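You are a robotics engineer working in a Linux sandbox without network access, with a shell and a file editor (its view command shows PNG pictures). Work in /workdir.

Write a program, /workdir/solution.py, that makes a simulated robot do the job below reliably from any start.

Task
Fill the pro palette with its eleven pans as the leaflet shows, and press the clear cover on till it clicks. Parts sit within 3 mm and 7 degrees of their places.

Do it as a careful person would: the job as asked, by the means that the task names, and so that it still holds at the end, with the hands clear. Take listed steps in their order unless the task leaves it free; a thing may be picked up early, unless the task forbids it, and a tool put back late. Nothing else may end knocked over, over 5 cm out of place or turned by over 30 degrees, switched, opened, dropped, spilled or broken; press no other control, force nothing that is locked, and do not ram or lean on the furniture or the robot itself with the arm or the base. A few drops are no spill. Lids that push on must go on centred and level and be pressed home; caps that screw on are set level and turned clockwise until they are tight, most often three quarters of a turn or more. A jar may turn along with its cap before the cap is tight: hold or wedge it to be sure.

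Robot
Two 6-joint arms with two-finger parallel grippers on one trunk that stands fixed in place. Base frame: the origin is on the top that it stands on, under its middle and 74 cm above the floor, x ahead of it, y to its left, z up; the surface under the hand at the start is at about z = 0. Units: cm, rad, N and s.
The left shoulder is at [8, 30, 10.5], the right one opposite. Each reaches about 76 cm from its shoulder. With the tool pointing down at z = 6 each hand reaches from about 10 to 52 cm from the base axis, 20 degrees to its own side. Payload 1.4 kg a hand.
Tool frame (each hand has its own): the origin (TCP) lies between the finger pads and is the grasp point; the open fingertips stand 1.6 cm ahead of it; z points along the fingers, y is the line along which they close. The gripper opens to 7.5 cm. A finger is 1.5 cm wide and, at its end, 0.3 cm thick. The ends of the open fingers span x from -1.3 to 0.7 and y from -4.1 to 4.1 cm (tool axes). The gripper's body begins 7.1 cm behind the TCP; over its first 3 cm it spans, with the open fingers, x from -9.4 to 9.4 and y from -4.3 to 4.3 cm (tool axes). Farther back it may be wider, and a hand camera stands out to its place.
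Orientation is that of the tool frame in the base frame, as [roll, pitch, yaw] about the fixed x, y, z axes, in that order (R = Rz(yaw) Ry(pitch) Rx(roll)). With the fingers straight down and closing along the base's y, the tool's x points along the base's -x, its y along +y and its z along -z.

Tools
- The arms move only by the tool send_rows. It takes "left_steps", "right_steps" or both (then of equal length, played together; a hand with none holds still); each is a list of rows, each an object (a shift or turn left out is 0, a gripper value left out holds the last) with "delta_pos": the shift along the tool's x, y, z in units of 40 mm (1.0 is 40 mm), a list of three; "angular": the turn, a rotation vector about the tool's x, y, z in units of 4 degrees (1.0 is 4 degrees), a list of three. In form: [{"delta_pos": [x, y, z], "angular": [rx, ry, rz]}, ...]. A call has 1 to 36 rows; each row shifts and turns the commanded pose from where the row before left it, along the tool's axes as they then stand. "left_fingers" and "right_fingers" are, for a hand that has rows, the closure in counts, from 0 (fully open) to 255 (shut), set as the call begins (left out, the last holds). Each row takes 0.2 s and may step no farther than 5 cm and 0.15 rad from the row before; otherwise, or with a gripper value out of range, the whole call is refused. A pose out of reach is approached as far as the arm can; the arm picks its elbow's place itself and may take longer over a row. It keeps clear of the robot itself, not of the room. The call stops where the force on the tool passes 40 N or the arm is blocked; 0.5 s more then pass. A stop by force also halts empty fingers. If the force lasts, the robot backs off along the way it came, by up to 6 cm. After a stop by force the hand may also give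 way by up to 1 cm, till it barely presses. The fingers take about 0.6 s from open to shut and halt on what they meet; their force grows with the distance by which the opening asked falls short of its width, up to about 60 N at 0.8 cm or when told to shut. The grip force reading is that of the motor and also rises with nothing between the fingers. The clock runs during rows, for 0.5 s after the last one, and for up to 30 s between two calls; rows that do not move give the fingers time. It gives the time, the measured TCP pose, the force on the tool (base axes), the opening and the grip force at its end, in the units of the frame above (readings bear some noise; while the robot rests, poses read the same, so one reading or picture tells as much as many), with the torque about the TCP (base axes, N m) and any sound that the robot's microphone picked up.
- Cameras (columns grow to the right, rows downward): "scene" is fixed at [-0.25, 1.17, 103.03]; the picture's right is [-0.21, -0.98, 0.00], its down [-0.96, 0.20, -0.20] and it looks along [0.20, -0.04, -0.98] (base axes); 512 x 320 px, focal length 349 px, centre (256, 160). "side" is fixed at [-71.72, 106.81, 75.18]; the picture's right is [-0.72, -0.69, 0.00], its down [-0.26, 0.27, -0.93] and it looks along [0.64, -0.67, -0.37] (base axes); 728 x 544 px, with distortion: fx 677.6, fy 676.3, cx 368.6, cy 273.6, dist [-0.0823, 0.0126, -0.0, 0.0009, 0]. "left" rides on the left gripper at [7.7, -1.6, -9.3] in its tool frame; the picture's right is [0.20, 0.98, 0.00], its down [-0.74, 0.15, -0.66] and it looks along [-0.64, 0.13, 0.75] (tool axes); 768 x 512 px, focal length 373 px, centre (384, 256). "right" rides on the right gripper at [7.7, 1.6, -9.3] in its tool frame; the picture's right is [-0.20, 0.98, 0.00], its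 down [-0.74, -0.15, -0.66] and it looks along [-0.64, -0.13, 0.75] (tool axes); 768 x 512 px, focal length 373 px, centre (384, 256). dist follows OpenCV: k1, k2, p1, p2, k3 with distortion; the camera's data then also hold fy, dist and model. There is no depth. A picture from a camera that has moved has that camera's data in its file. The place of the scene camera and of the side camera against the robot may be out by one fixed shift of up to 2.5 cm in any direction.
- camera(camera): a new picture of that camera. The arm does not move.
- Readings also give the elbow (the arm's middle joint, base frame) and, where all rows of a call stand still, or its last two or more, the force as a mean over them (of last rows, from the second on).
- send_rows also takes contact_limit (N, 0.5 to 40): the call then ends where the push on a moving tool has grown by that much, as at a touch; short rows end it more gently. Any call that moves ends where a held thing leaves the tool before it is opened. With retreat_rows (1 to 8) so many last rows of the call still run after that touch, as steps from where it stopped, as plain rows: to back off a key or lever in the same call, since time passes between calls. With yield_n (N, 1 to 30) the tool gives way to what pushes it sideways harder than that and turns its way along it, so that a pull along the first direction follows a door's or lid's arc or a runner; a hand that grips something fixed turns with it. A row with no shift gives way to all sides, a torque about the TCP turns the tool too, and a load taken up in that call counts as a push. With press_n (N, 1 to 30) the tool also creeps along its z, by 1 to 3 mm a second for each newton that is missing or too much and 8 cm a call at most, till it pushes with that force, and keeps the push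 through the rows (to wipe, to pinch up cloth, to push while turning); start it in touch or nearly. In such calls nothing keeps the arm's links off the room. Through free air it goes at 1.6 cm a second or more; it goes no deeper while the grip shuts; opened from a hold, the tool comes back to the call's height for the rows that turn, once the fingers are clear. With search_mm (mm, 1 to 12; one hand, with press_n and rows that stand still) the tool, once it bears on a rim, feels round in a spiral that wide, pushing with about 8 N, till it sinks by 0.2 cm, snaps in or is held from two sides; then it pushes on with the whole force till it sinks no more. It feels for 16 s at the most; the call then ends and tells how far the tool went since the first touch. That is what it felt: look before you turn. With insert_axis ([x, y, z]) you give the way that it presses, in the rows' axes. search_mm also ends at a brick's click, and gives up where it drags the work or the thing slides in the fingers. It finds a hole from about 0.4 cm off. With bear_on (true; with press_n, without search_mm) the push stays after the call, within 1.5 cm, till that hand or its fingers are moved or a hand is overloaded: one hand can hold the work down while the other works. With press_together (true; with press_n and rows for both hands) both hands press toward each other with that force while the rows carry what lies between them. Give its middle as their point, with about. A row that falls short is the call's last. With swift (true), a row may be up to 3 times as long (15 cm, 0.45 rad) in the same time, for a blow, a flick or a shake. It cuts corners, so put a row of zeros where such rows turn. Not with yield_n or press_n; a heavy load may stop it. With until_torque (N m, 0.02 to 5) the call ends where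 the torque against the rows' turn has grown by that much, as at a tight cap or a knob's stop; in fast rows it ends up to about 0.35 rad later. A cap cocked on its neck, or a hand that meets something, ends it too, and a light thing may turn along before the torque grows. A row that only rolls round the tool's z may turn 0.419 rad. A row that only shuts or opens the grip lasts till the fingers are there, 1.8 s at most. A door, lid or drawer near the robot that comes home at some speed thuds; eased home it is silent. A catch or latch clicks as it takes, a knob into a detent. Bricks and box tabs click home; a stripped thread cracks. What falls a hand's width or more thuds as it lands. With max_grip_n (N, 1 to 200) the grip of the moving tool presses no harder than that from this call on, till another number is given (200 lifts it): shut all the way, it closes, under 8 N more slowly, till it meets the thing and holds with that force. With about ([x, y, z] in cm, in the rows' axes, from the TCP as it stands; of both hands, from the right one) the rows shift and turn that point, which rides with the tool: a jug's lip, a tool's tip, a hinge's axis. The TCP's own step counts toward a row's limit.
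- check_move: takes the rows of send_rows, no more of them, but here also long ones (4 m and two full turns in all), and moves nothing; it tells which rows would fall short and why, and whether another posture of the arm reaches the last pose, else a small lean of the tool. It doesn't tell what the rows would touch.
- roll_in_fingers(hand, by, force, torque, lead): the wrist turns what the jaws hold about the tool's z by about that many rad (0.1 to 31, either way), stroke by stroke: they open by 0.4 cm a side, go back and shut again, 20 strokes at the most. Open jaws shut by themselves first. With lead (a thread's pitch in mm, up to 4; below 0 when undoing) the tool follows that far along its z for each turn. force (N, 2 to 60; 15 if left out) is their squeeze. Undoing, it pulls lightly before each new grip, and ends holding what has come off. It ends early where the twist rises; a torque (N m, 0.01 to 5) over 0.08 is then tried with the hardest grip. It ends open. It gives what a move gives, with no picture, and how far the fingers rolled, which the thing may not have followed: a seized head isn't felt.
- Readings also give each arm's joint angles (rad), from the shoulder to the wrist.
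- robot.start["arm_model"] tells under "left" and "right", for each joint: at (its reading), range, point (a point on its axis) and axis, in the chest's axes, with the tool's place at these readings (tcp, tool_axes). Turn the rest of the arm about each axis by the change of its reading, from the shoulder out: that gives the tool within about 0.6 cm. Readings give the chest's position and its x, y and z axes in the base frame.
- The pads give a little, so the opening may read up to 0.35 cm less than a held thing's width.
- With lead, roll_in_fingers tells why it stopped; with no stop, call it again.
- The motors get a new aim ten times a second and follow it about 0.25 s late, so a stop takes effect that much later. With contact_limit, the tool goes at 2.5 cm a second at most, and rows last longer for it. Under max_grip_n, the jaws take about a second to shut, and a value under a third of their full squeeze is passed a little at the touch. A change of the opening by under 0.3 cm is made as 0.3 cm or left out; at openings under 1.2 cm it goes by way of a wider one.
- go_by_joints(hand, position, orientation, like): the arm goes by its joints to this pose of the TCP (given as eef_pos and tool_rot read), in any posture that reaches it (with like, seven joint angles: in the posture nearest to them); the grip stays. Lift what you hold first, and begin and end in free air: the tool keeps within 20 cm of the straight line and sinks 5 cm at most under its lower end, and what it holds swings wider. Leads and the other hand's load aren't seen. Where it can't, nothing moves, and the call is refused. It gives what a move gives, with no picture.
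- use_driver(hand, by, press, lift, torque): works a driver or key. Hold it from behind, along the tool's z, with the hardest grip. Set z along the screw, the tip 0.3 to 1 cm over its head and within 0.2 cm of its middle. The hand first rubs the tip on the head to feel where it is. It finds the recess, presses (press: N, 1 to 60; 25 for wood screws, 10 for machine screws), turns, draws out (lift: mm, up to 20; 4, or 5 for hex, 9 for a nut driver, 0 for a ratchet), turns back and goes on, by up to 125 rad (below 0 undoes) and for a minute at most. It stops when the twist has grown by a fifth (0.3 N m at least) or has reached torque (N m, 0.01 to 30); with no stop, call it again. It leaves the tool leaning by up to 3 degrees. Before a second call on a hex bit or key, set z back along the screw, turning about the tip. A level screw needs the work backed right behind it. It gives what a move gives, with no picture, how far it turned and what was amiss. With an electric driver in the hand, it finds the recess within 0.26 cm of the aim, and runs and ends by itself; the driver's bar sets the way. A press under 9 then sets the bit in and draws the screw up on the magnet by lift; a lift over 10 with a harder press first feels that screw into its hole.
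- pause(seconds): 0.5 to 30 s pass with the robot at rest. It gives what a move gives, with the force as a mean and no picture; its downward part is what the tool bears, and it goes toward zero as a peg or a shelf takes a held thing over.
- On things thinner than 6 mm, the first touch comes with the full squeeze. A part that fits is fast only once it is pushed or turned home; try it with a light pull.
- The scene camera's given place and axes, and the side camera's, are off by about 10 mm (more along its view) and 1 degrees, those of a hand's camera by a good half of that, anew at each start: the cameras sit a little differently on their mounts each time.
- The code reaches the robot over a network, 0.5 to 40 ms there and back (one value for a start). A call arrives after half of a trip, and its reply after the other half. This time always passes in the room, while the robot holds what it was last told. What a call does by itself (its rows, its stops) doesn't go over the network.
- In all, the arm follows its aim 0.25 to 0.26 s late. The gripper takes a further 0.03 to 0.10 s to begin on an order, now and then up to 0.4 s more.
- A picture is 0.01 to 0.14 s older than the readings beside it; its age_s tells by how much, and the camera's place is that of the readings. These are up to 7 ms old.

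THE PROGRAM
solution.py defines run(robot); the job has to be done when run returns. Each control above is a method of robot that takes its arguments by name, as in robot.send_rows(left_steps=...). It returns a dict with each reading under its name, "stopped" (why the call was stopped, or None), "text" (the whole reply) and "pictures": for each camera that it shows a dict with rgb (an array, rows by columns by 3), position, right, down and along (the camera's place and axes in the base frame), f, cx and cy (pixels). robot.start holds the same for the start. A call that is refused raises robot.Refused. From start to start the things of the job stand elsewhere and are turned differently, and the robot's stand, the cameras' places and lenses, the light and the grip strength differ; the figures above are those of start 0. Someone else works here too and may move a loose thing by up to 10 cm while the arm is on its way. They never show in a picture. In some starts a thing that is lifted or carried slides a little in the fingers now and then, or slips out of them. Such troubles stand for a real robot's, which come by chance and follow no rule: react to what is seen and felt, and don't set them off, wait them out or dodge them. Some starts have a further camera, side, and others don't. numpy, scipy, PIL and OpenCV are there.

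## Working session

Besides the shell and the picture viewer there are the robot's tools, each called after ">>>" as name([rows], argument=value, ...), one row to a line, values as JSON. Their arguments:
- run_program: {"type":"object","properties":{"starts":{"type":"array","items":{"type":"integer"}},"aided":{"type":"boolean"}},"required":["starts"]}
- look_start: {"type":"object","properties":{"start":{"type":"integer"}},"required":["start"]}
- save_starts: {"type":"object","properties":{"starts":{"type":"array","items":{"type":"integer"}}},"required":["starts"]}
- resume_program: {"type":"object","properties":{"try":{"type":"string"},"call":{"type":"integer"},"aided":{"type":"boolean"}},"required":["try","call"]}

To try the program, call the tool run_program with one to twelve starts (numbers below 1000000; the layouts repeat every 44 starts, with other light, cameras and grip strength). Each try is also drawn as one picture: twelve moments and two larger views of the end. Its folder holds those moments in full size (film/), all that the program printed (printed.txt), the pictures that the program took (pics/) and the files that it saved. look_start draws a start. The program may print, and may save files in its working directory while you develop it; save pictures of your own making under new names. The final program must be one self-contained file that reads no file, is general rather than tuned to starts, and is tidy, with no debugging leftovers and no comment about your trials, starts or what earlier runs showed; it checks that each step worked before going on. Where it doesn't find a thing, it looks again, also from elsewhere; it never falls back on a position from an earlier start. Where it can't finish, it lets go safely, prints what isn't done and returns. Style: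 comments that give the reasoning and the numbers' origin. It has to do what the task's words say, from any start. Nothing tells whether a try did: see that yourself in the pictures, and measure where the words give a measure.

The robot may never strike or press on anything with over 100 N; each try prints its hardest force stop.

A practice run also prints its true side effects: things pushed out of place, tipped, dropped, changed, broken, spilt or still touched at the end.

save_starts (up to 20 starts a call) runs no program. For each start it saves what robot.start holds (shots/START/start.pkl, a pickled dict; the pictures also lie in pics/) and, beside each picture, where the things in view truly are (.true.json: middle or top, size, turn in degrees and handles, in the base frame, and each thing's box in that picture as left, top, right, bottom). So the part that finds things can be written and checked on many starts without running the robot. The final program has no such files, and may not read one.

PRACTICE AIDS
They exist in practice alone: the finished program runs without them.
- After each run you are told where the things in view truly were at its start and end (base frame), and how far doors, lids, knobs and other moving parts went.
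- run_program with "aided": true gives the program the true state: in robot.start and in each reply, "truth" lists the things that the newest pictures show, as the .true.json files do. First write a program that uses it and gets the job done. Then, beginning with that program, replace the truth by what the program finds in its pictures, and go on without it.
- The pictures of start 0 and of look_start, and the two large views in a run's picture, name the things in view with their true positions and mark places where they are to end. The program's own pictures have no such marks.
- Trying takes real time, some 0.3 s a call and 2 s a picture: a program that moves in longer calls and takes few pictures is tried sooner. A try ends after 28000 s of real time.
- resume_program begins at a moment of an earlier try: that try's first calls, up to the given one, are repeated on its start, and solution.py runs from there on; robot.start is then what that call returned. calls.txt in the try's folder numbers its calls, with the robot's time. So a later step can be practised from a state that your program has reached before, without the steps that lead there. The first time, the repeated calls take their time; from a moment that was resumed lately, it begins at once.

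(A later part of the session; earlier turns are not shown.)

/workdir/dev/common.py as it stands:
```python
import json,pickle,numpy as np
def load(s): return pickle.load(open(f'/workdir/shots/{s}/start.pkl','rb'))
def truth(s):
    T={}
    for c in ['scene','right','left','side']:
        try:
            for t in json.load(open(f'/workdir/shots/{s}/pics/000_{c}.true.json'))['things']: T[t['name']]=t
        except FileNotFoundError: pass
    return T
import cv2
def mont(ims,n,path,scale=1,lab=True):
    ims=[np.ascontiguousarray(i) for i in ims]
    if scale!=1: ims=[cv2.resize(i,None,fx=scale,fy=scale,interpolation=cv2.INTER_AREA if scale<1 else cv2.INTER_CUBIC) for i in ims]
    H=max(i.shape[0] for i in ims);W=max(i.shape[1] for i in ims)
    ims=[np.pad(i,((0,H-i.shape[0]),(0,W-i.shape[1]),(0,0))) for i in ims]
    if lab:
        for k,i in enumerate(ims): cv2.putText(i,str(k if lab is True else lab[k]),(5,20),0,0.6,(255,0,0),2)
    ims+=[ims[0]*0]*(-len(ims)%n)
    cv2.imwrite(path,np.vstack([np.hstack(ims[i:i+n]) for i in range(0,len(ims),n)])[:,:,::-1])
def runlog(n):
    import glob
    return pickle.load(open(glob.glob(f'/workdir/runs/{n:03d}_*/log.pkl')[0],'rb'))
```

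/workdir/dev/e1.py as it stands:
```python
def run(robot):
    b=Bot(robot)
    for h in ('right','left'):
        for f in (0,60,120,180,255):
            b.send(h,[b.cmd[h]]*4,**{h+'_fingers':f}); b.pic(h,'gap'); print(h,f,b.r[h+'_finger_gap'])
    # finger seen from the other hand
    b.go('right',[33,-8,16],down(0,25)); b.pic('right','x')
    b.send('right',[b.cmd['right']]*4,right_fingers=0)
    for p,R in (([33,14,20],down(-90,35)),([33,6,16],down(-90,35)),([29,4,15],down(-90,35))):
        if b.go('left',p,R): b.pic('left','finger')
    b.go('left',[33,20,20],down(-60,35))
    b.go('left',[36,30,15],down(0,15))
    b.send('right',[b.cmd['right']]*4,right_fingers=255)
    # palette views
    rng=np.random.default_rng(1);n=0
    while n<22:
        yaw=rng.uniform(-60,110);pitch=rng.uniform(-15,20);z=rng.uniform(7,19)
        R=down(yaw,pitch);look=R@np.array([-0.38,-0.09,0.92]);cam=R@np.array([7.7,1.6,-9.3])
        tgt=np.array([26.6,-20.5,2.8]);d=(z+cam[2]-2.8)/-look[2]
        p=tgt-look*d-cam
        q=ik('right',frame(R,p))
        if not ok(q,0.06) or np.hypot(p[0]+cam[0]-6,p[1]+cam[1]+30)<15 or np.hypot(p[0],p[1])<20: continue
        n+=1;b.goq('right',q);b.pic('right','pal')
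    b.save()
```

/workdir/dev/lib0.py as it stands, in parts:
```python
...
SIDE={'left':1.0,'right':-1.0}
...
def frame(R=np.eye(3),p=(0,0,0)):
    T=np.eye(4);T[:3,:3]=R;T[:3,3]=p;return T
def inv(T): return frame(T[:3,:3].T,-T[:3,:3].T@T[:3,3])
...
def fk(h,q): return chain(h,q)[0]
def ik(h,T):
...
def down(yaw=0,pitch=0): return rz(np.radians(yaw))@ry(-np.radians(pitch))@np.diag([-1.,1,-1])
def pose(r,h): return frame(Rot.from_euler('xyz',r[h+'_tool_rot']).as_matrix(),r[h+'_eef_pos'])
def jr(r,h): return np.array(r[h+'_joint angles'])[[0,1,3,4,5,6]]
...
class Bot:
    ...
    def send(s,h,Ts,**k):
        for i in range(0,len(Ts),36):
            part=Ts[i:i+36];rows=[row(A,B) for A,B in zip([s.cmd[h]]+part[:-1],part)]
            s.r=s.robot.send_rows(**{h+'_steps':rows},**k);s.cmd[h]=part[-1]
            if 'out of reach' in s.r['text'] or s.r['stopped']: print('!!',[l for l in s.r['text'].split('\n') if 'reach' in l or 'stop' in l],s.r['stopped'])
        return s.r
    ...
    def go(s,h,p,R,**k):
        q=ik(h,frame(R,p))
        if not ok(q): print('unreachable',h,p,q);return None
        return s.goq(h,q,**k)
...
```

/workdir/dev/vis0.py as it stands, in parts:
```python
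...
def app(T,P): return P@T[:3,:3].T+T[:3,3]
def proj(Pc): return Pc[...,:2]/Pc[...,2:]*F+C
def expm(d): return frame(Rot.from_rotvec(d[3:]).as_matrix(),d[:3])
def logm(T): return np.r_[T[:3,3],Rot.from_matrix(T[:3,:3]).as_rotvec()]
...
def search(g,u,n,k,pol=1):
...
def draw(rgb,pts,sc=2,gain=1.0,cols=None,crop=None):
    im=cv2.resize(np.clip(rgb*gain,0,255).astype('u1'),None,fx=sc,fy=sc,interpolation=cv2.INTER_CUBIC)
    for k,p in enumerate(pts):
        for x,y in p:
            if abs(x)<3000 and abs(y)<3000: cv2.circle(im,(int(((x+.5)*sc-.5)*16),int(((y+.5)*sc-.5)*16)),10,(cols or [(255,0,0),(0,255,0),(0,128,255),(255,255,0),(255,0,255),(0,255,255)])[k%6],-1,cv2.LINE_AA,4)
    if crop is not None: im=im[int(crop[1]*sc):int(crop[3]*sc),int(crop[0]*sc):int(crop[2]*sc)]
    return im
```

View /workdir/dev/a.png

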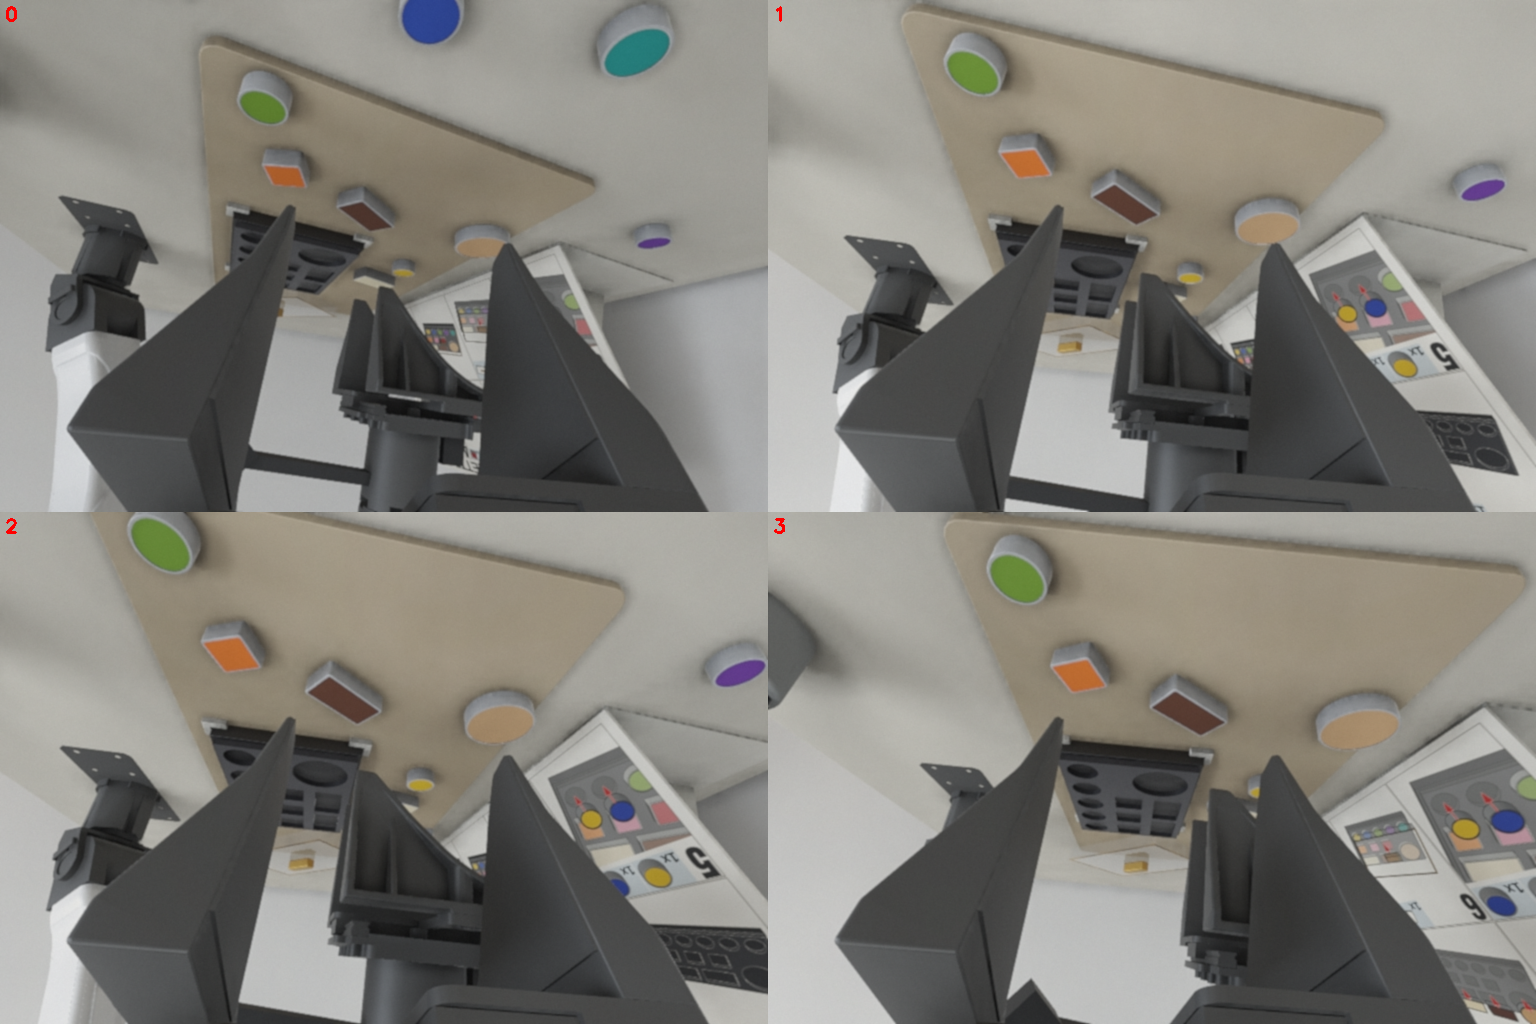

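View /workdir/dev/b.png

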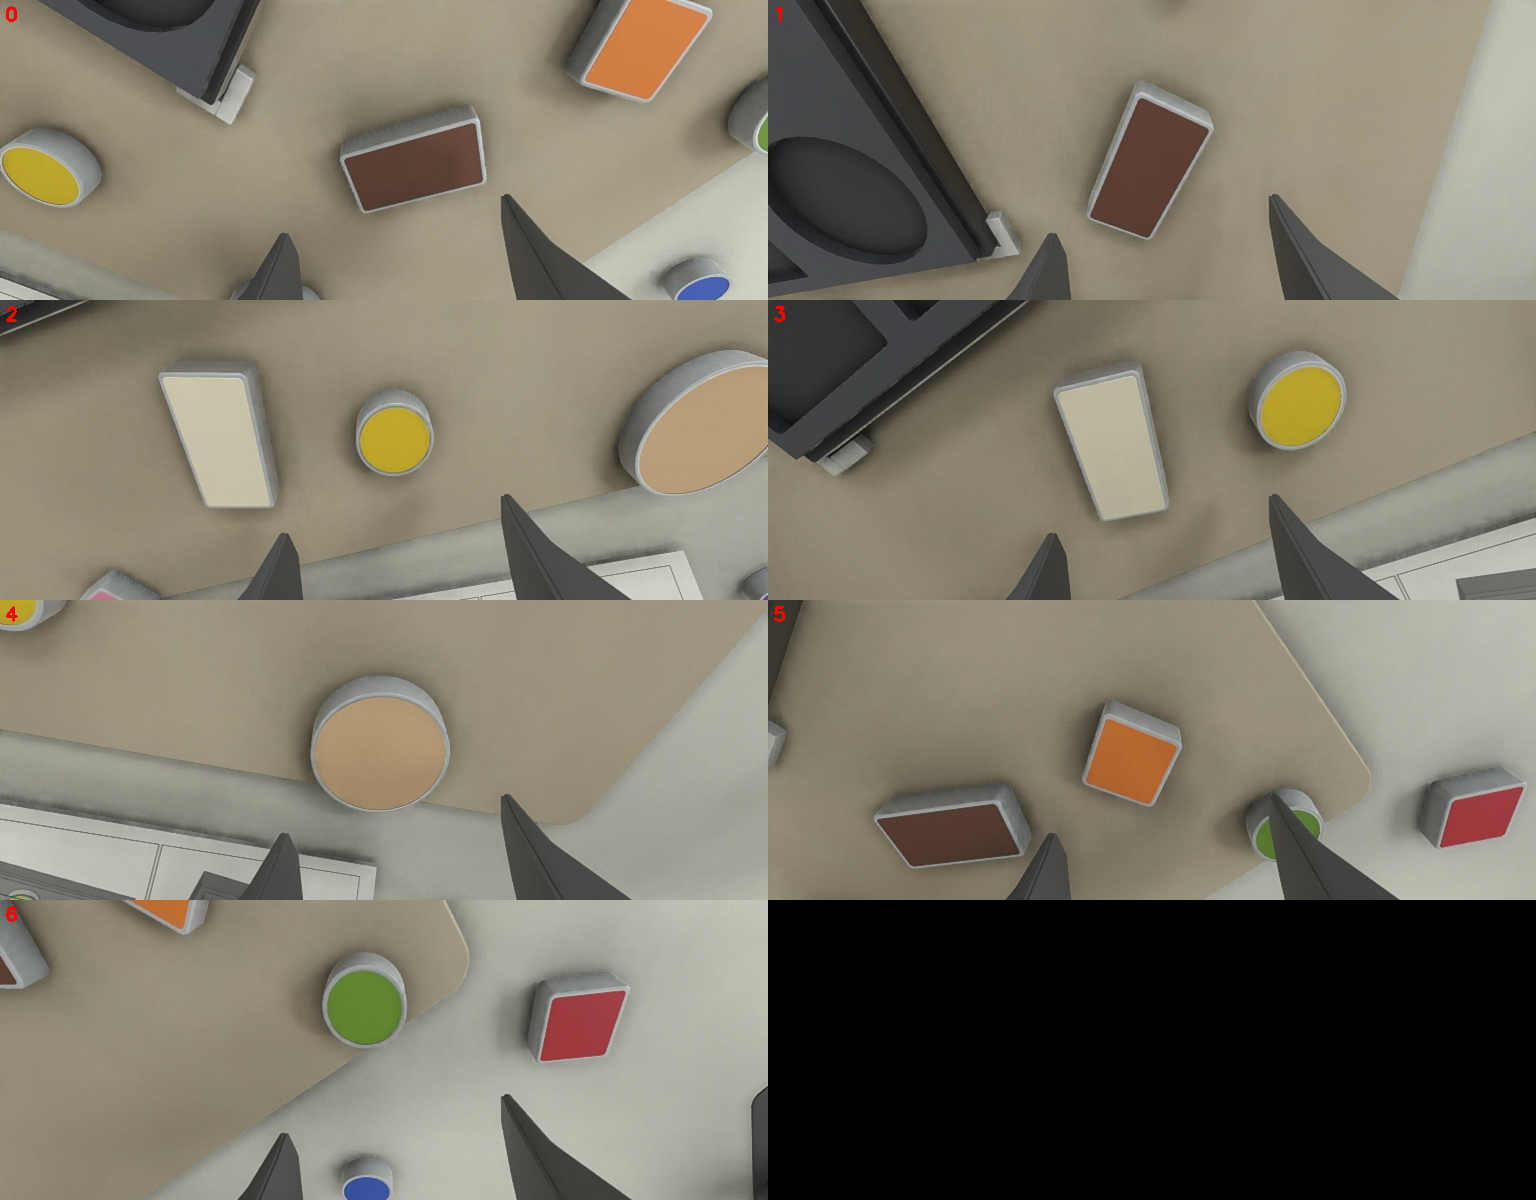

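View /workdir/dev/c.png

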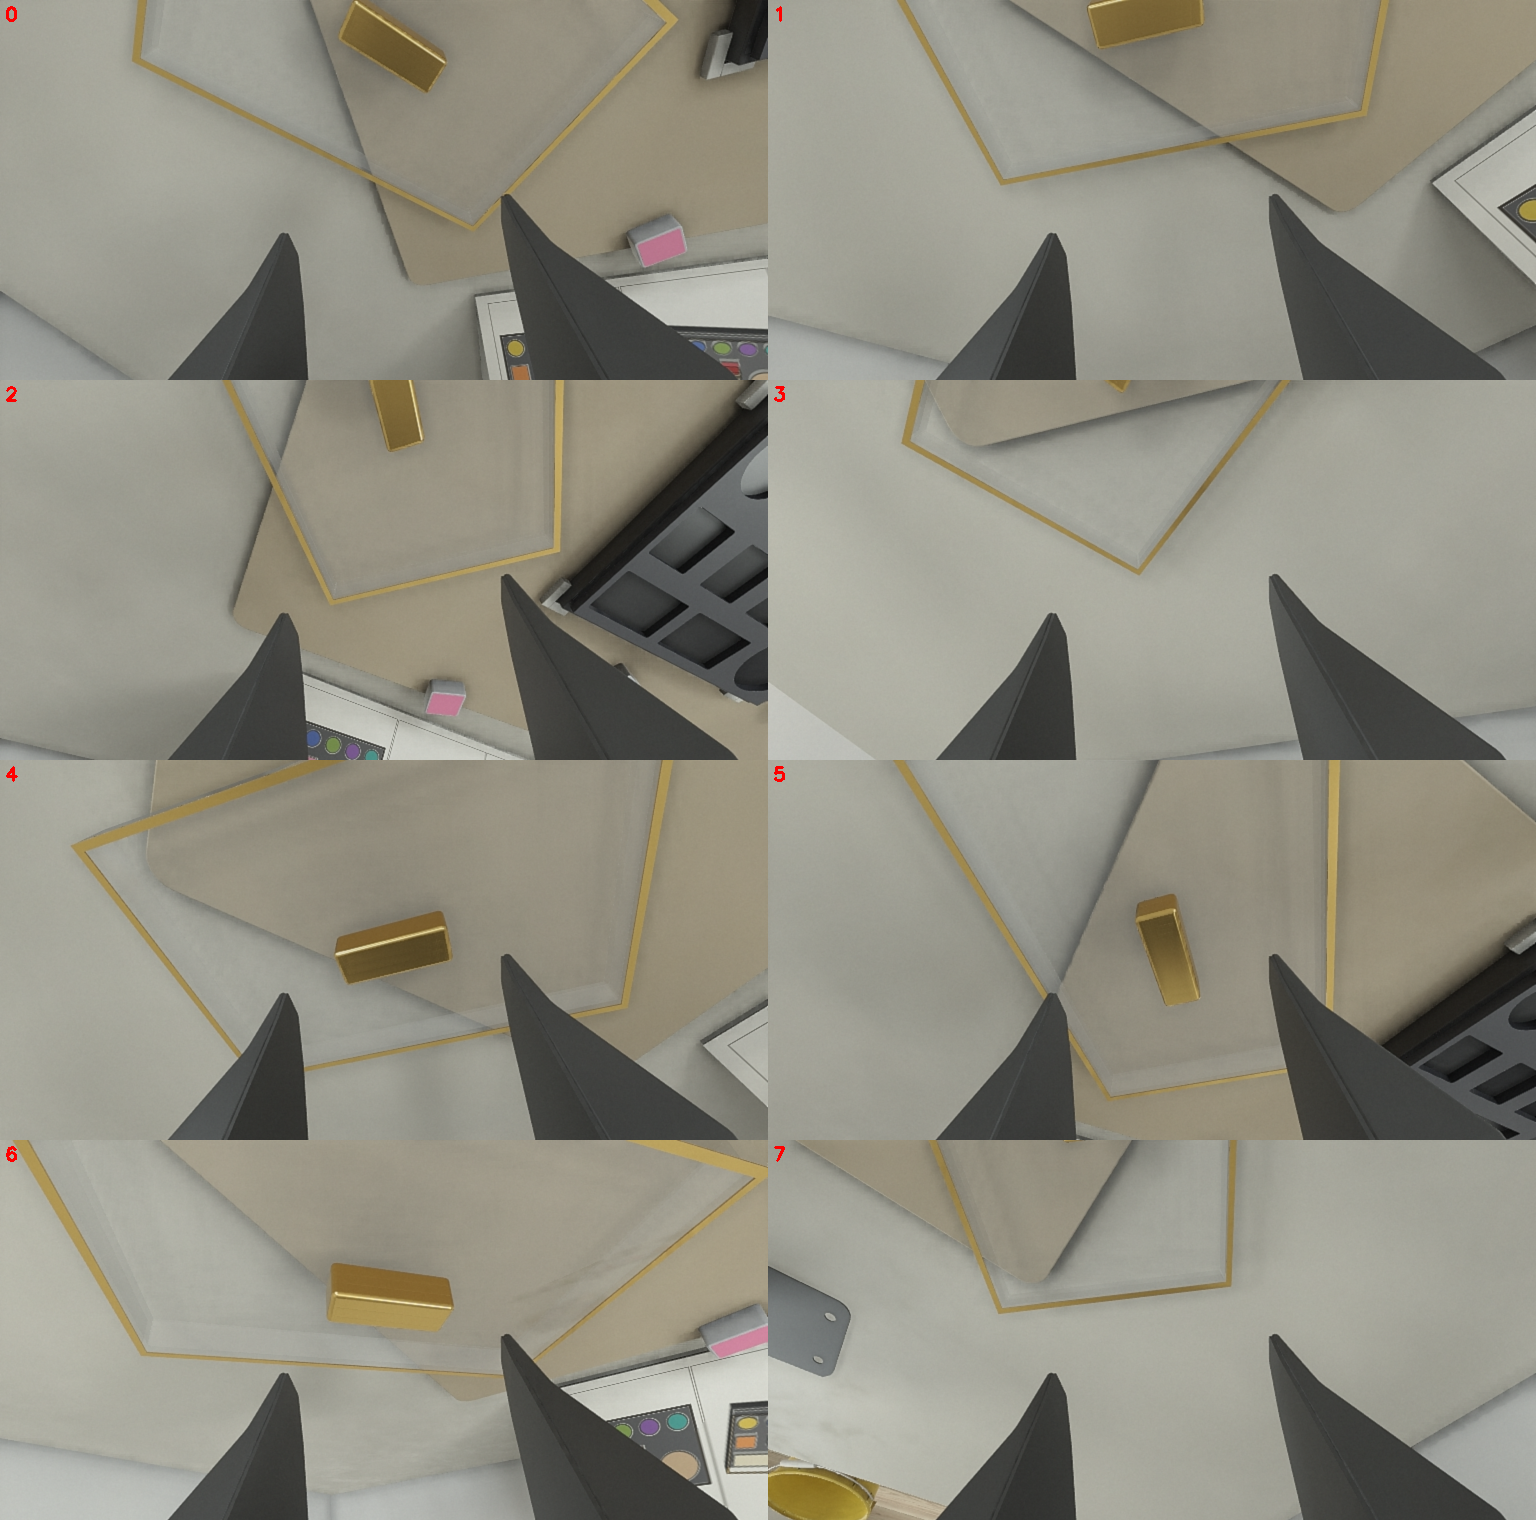

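```bash
cd /workdir/dev; python3 - <<'E'
from common import *
L=runlog(7)
P=[l['pic']['rgb'] for l in L if l['tag']=='pan']
Fi=[l['pic']['rgb'] for l in L if l['tag']=='finger']
mont([P[2][70:190,335:455],P[5][90:210,305:425],P[0][100:220,380:500],P[3][55:175,280:400],P[0][180:300,470:590],P[0][215:335,225:345],Fi[2][240:360,330:450],Fi[1][255:375,340:460],P[6][40:160,305:425]],3,'a.png',4.2)
E
```

```text
(no output)
```

View /workdir/dev/a.png

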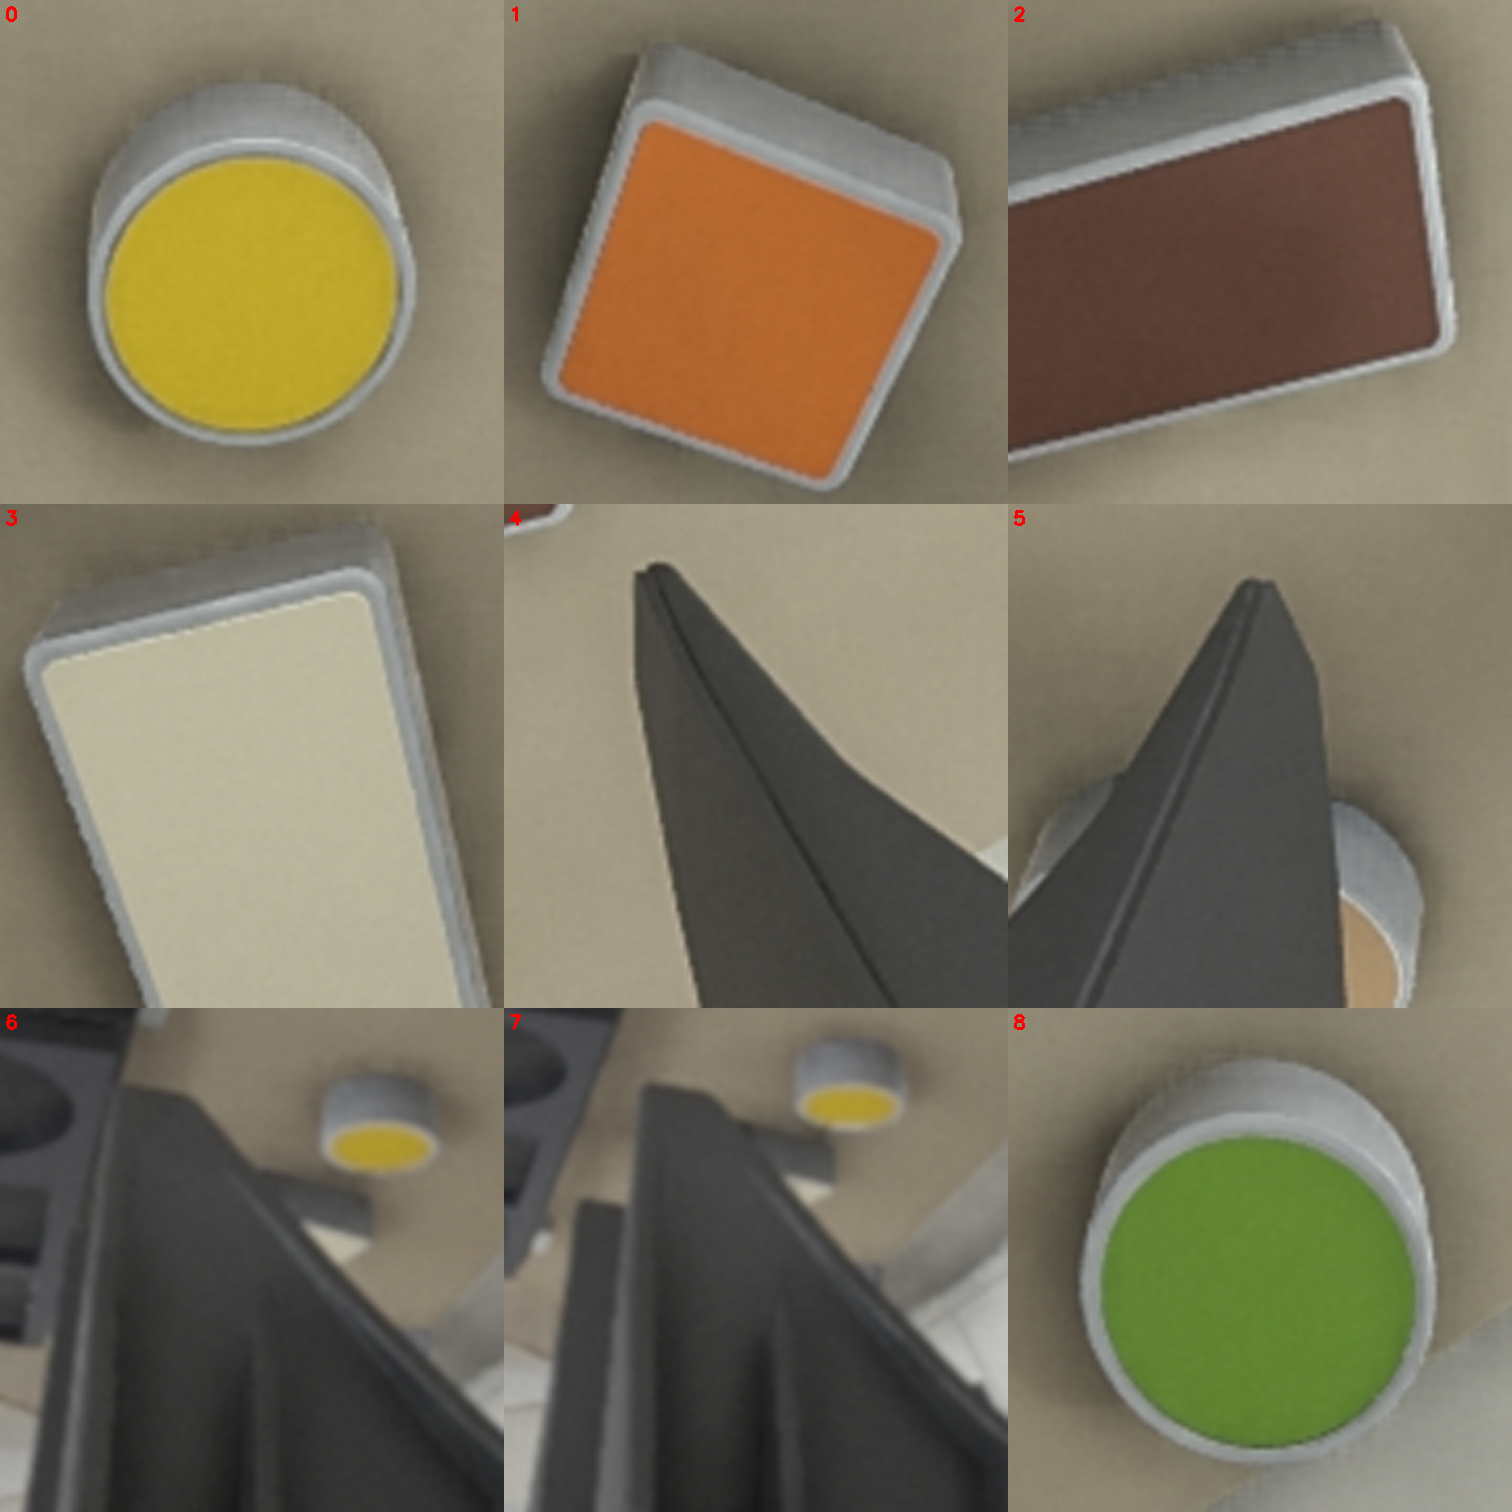

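```bash
cd /workdir/dev; cat > fing.py <<'E'
from vis0 import *
from common import *
from scipy.optimize import least_squares
def nominal(h):
    s=SIDE[h];al=np.array([-0.643,0.133*s,0.754]);ri=np.array([0.2035*s,0.979,0])
    al/=np.linalg.norm(al);ri-=al*(ri@al);ri/=np.linalg.norm(ri)
    return frame(np.array([ri,np.cross(al,ri),al]).T,[7.73,-1.59*s,-9.32])
M0=nominal('right')@expm(np.r_[-0.22,0.15,-0.12,np.radians([.36,-.39,-.09])])
def tri(a,b):
    r=least_squares(lambda x:np.r_[proj(app(inv(M0),np.array([x[0],3.75+x[1],x[2]])))-a,proj(app(inv(M0),np.array([x[0],-3.75-x[1],x[2]])))-b],[0,0,0]);return r.x,np.abs(r.fun).max().round(1)
if __name__=='__main__':
    for n,a,b in (('A',(501.5,196.5),(288,234)),('tip',(509,195),(282,234)),('B',(501,221),(298,256)),('C',(551,242),(247,290)),('D',(735,371),(140,414))):
        print(n,*tri(a,b))
    def onpad(u,y):
        d=M0[:3,:3]@np.r_[(np.array(u)-C)/F,1];return M0[:3,3]+d*(y-M0[1,3])/d[1]
    for u in ((501.5,196.5),(501,221),(515,300),(536,400),(556,480)): print(onpad(u,3.75))
    for u in ((288,234),(298,256),(302,300),(308,400),(312,455)): print(onpad(u,-3.75))
    L=runlog(6);mont([draw(l['pic']['rgb'],[],1.5,1.5,crop=(60,170,768,512)) for l in L[:5]]+[draw(L[5]['pic']['rgb'],[],1.5,1.5,crop=(60,170,768,512))],2,'a.png',.72)
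E
python3 fing.py
```

```text
A [0.374 0.07  1.334] 0.5
tip [0.334 0.338 1.43 ] 0.1
B [-0.591  0.026  1.223] 1.1
C [ 0.524  0.753 -1.492] 1.0
D [-1.303  3.993 -4.535] 9.6
[0.595 3.75  1.038]
[-0.476  3.75   1.134]
[-2.376  3.75  -0.861]
[-4.153  3.75  -3.521]
[-4.927  3.75  -5.552]
[ 0.458 -3.75   1.176]
[-0.583 -3.75   1.143]
[-1.653 -3.75  -0.134]
[-3.671 -3.75  -2.989]
[-4.736 -3.75  -4.386]
```

View /workdir/dev/a.png

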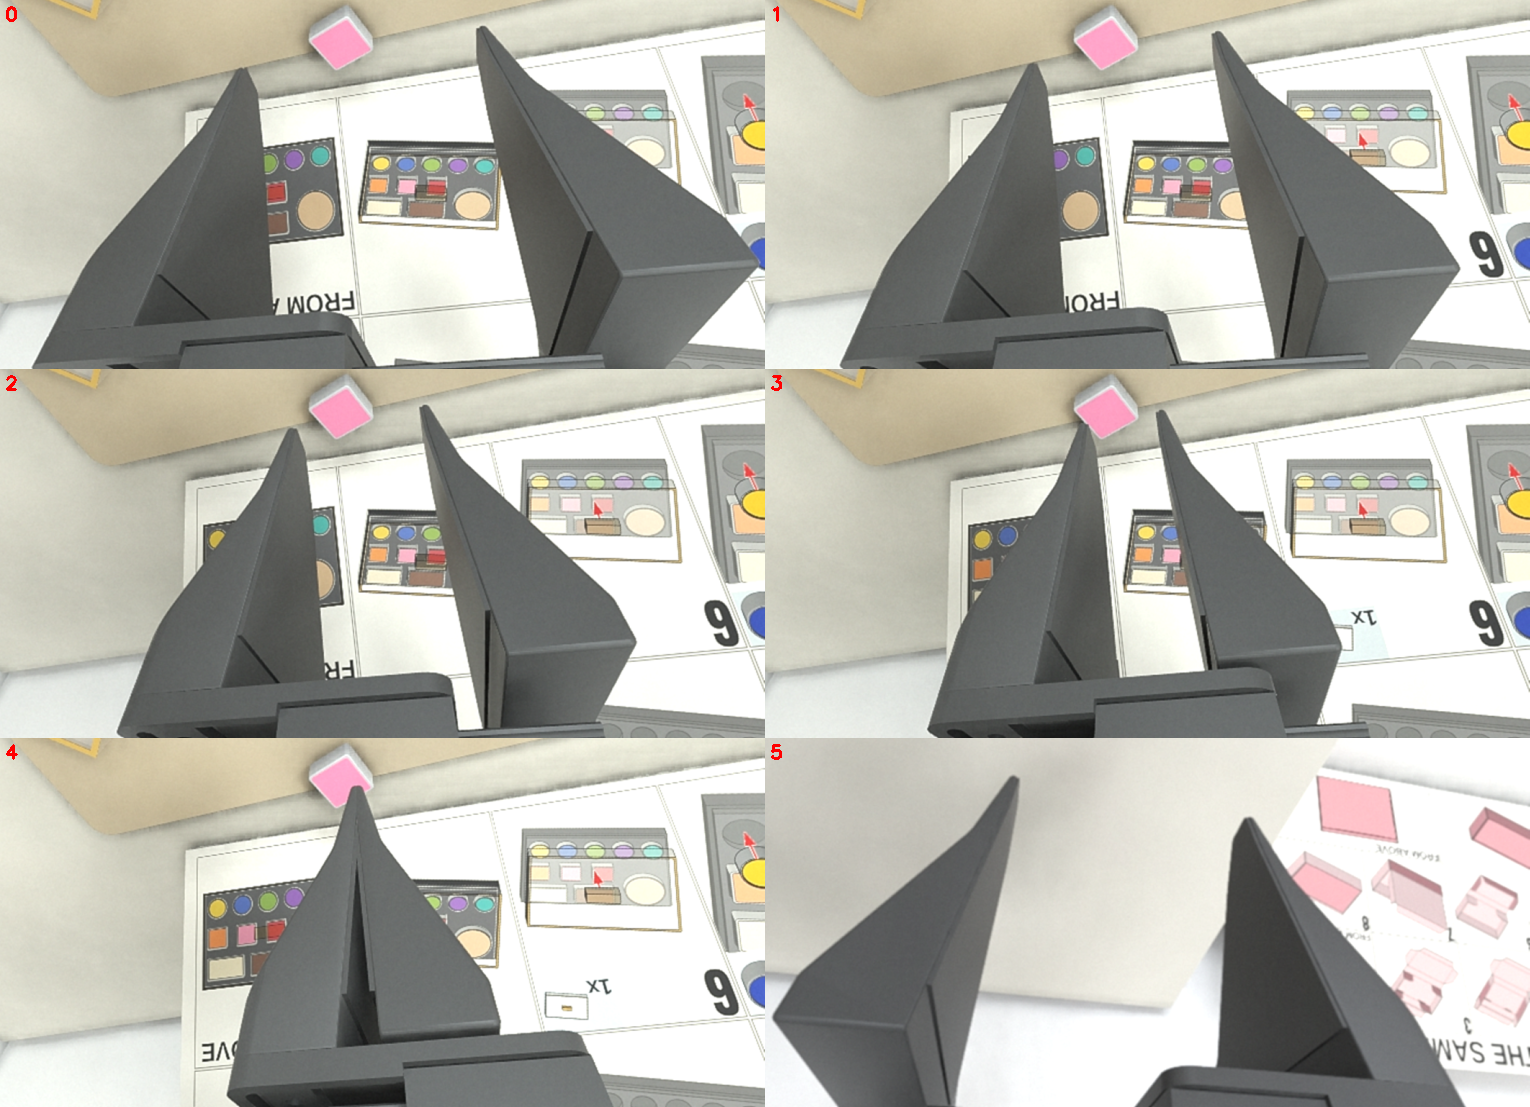

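```bash
cd /workdir/dev; cat > fing2.py <<'E'
from fing import *
from scipy.sparse import lil_matrix
# vertices: x, outward y from the pad, z
V0=np.array([[.37,.07,1.4],[.35,.33,1.45],[.52,.75,-1.45],[.5,2.0,-4.0],[-.59,.03,1.3],[-1.7,.05,-.1],[-3.2,.1,-2.2]])
SEG=[(0,1,2,.3,.7,0),(1,2,10,.1,.93,0),(2,3,12,.07,1,0),(0,4,5,.2,.85,1),(4,5,8,.12,1,1),(5,6,8,0,1,1)]
def fmodel(V,gap):
    P=[];Tn=[];S=[];inner=[]
    for s in (1,-1):
        W=V*[1,s,1]+[0,s*gap/2,0]
        for a,b,n,t0,t1,inn in SEG:
            t=np.linspace(t0,t1,n)[:,None];P.append(W[a]+t*(W[b]-W[a]));Tn.append(np.tile(W[b]-W[a],(n,1)));S+=[s*(-1 if inn else 1)]*n;inner+=[inn*s]*n
    return np.vstack(P),np.vstack(Tn),np.array(S),np.array(inner)
def fnorm(T,P,Tn,S):
    u=proj(app(T,P));t=proj(app(T,P+.01*Tn))-u;t/=np.linalg.norm(t,axis=1)[:,None]
    return u,np.c_[t[:,1],-t[:,0]]*S[:,None]
def fvis(T,inner,gap):
    cy=inv(T)[1,3];return (inner==0)|((inner*(inner*gap/2-cy)>1.0)&(gap>2))
def fcoarse(G,T,V,gap):
    P,Tn,S,inner=fmodel(V,gap);lg=np.log(cv2.GaussianBlur(G,(0,0),2.5)+10);gx=cv2.Sobel(lg,cv2.CV_32F,1,0)/8;gy=cv2.Sobel(lg,cv2.CV_32F,0,1)/8
    u,n=fnorm(T,P,Tn,S);a=np.arange(-1.5,1.51,.125);D=np.stack(np.meshgrid(a,a,np.arange(-2,2.1,.2)),-1).reshape(-1,3)
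    q=np.clip(np.round(proj(app(T,P)[None]+D[:,None])).astype(int),0,[767,511])
    s=np.clip(gx[q[...,1],q[...,0]]*n[:,0]+gy[q[...,1],q[...,0]]*n[:,1],-.06,.06).mean(1)
    return frame(p=D[s.argmax()])@T
def fobs(G,T,V,gap,k):
    P,Tn,S,inner=fmodel(V,gap);u,n=fnorm(T,P,Tn,S);off,st=search(G,u,n,k);g=(st>8)&fvis(T,inner,gap)&(u[:,0]>4)&(u[:,0]<763)&(u[:,1]<507)
    return np.flatnonzero(g),(u+off[:,None]*n)[g],n[g]
SIG=np.array([.5,.5,.6,.01,.01,.01])
if __name__=='__main__':
    data=[]
    for s in list(range(48))+[88,89]:
        d=load(s)
        for h in SIDE:
            G=cv2.GaussianBlur(d['pictures'][h]['rgb'].mean(2).astype('f4'),(0,0),.6)
            data.append(dict(s=s,h=h,ims=[(G[:,::-1].copy() if h=='left' else G,d[h+'_finger_gap'])]))
    for l in runlog(6)[:10]:
        h=l['cam'];G=cv2.GaussianBlur(l['pic']['rgb'].mean(2).astype('f4'),(0,0),.6)
        data[0 if h=='left' else 1]['ims'].append((G[:,::-1].copy() if h=='left' else G,l['r'][h+'_finger_gap']))
    V=V0.copy();Mn=nominal('right')
    X=np.array([logm(inv(Mn)@inv(fcoarse(d['ims'][0][0],inv(Mn),V,7.5))) for d in data])
    for k in (12,8,5,3,2,2):
        obs=[[(gap,)+fobs(G,inv(Mn@expm(x)),V,gap,k) for G,gap in d['ims']] for d,x in zip(data,X)]
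        def res(o,x,V):
            T=inv(Mn@expm(x));return np.concatenate([((proj(app(T,fmodel(V,gap)[0][i]))-t)*n).sum(1) for gap,i,t,n in o])
        sg=k/8
        for it in range(4):
            H=np.zeros((21+6*len(X),)*2);b=np.zeros(len(H));rs=[]
            for j,(o,x) in enumerate(zip(obs,X)):
                r=res(o,x,V);rs.append(1.48*np.median(np.abs(r)))
                J=np.array([(res(o,x,V+1e-4*e.reshape(-1,3))-r)/1e-4 for e in np.eye(21)]+[(res(o,x+1e-5*e,V)-r)/1e-5 for e in np.eye(6)]).T
                w=1/(1+(r/sg)**2)/(2*sg)**2;ix=np.r_[:21,21+6*j:27+6*j]
                H[np.ix_(ix,ix)]+=J.T@(w[:,None]*J);b[ix]-=J.T@(w*r)
                H[ix[21:],ix[21:]]+=1/SIG**2;b[ix[21:]]-=x/SIG**2
            pw=np.ones((7,3))/.5**2;pw[3,2]=pw[6,2]=pw[5,2]=1e6
            H[range(21),range(21)]+=pw.ravel();b[:21]-=(V-V0).ravel()*pw.ravel()
            d=np.linalg.solve(H,b);V=V+d[:21].reshape(-1,3);X=X+d[21:].reshape(-1,6)
        print(k,np.median(rs),np.max(rs))
    print(V);print(X.mean(0),X.std(0),np.degrees(X[:,3:].std(0)),np.abs(X).max(0));print(X[:6]);print(np.round(rs,2))
    pickle.dump(V,open('fing.pkl','wb'))
    mont([draw(np.repeat(data[j]['ims'][m][0][...,None],3,2),[proj(app(inv(Mn@expm(X[j])),fmodel(V,data[j]['ims'][m][1])[0]))],1.3,1.2,crop=(100,140,690,400)) for j,m in ((1,0),(1,3),(1,5),(0,0),(4,0),(int(np.argmax(rs)),0))],2,'a.png')
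E
time python3 fing2.py
```

```text
12 0.17602230991985748 0.4855605086412965
8 0.13448970682322403 0.3794790266644919
5 0.09373149208812051 0.2256851053788673
3 0.0811503921363797 0.2289980292397539
2 0.07506998979704108 0.18835621506262132
2 0.07680568407918793 0.16987273969085367
[[ 0.495  0.001  1.385]
 [ 0.565  0.268  1.422]
 [ 0.575  0.753 -1.336]
 [ 0.59   1.859 -4.   ]
 [-0.541 -0.001  1.37 ]
 [-1.873  0.008 -0.1  ]
 [-3.779  0.14  -2.2  ]]
[ 0.041  0.086 -0.166 -0.001  0.    -0.   ] [0.374 0.355 0.63  0.006 0.005 0.005] [0.369 0.283 0.308] [0.88  0.796 1.497 0.021 0.015 0.014]
[[ 0.627 -0.326 -0.122  0.007 -0.002  0.003]
 [-0.205  0.04   0.006  0.007 -0.008 -0.   ]
 [ 0.737 -0.406  0.107 -0.005  0.009 -0.004]
 [ 0.159  0.172 -0.784  0.009 -0.004  0.   ]
 [ 0.085  0.315 -1.493  0.003  0.005  0.013]
 [ 0.07   0.366 -0.776 -0.008  0.007 -0.004]]
[0.13 0.09 0.07 0.06 0.07 0.07 0.06 0.1  0.07 0.1  0.07 0.08 0.08 0.16 0.07 0.09 0.06 0.06 0.06 0.09 0.08 0.07 0.13 0.13 0.07 0.15 0.09 0.08 0.06 0.11 0.07 0.08 0.07
 0.08 0.07 0.08 0.07 0.06 0.09 0.08 0.07 0.07 0.06 0.08 0.08 0.09 0.07 0.09 0.09 0.11 0.04 0.08 0.07 0.1  0.08 0.06 0.09 0.08 0.06 0.07 0.08 0.17 0.08 0.1  0.09 0.06
 0.08 0.06 0.08 0.07 0.06 0.08 0.07 0.17 0.07 0.08 0.07 0.1  0.13 0.08 0.07 0.08 0.11 0.08 0.06 0.05 0.08 0.08 0.07 0.14 0.12 0.09 0.06 0.12 0.07 0.1  0.08 0.07 0.07
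 0.08]
real	0m25.749s
user	0m24.738s
sys	0m0.972s
```

View /workdir/dev/a.png

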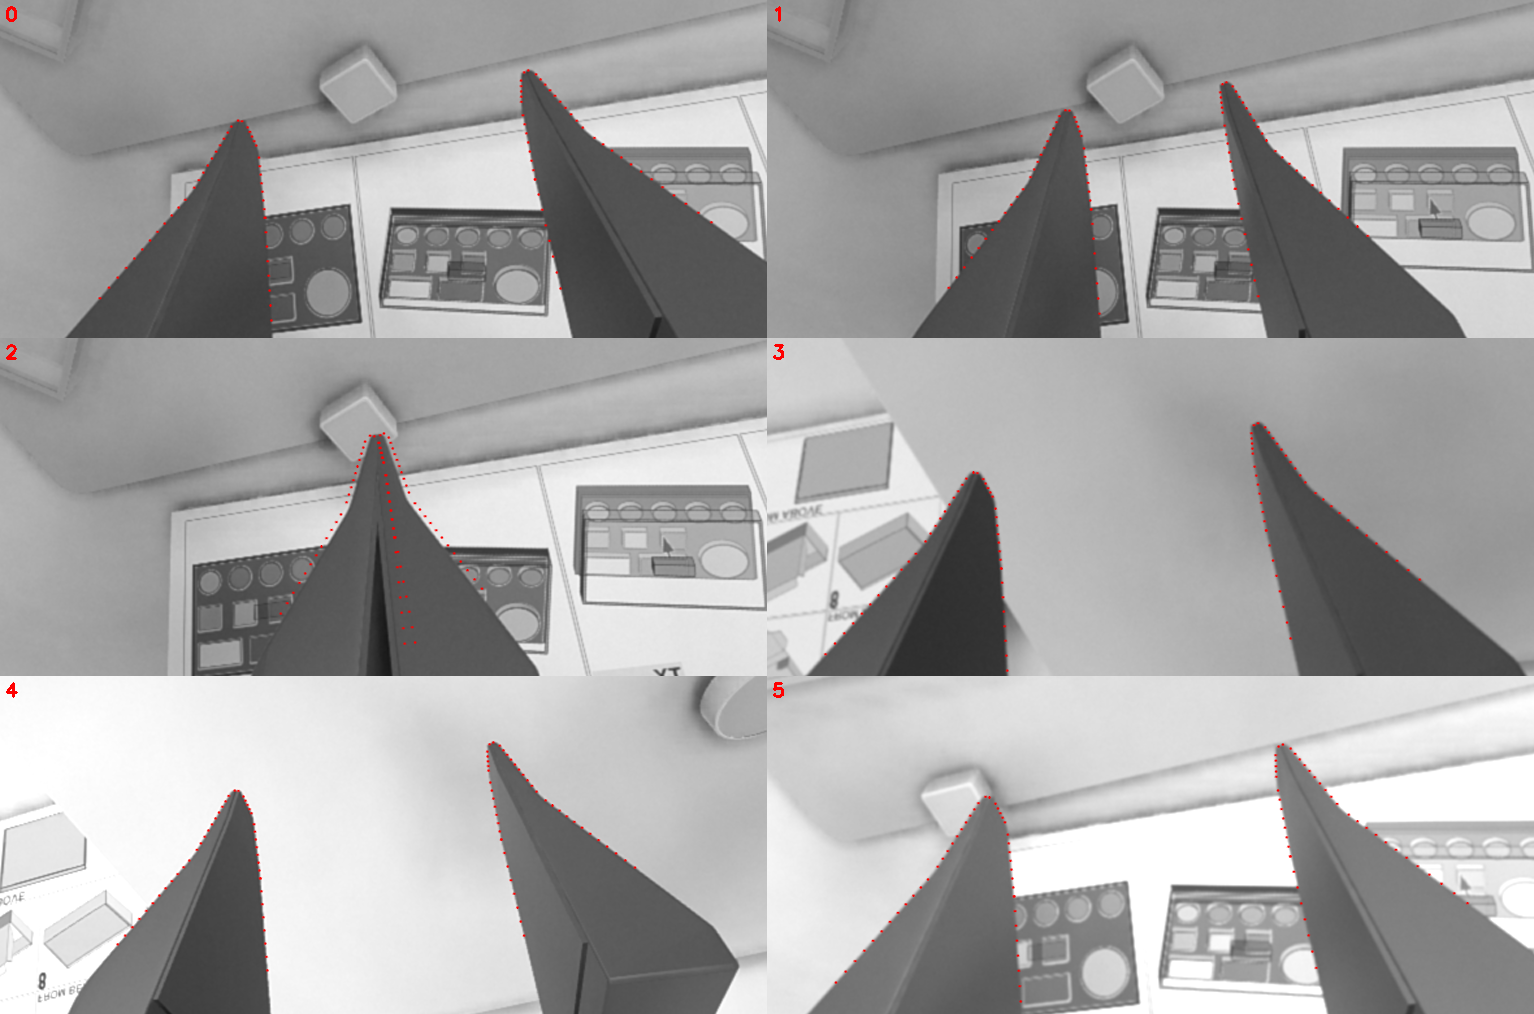

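```bash
cd /workdir/dev; cat > e3.py <<'E'
def qm(r,h): return (ik(h,pose(r,h))+jr(r,h))/2
def run(robot):
    b=Bot(robot);h='right';out=[]
    b.go(h,[28,-18,8],down(10,0));q0=ik(h,b.cmd[h])
    def rec(tag):
        out.append((tag,ik(h,b.cmd[h]),jr(b.r,h),pose(b.r,h),b.r['clock'],b.r[h+'_ft_force']))
    rec('arrive')
    for i in range(4): b.send(h,[b.cmd[h]]);rec('wait')
    b.r=robot.pause(seconds=5);rec('wait5')
    st=np.array([.003,.005,.005,.006,.006,.01])*[1,1,-1,1,1,1]
    for k in list(range(1,9))+list(range(7,-9,-1))+list(range(-7,9)):
        b.send(h,[fk(h,q0+k*st)]);rec('ramp')
    for k in (-3,3,-3,3,-4,4,-5,5,0):
        b.send(h,[fk(h,q0+k*st)]);rec('jump')
        b.send(h,[b.cmd[h]]);rec('wait')
    pickle.dump(out,open('log.pkl','wb'))
E
cat lib0.py e3.py > ../solution.py
```

```text
(no output)
```

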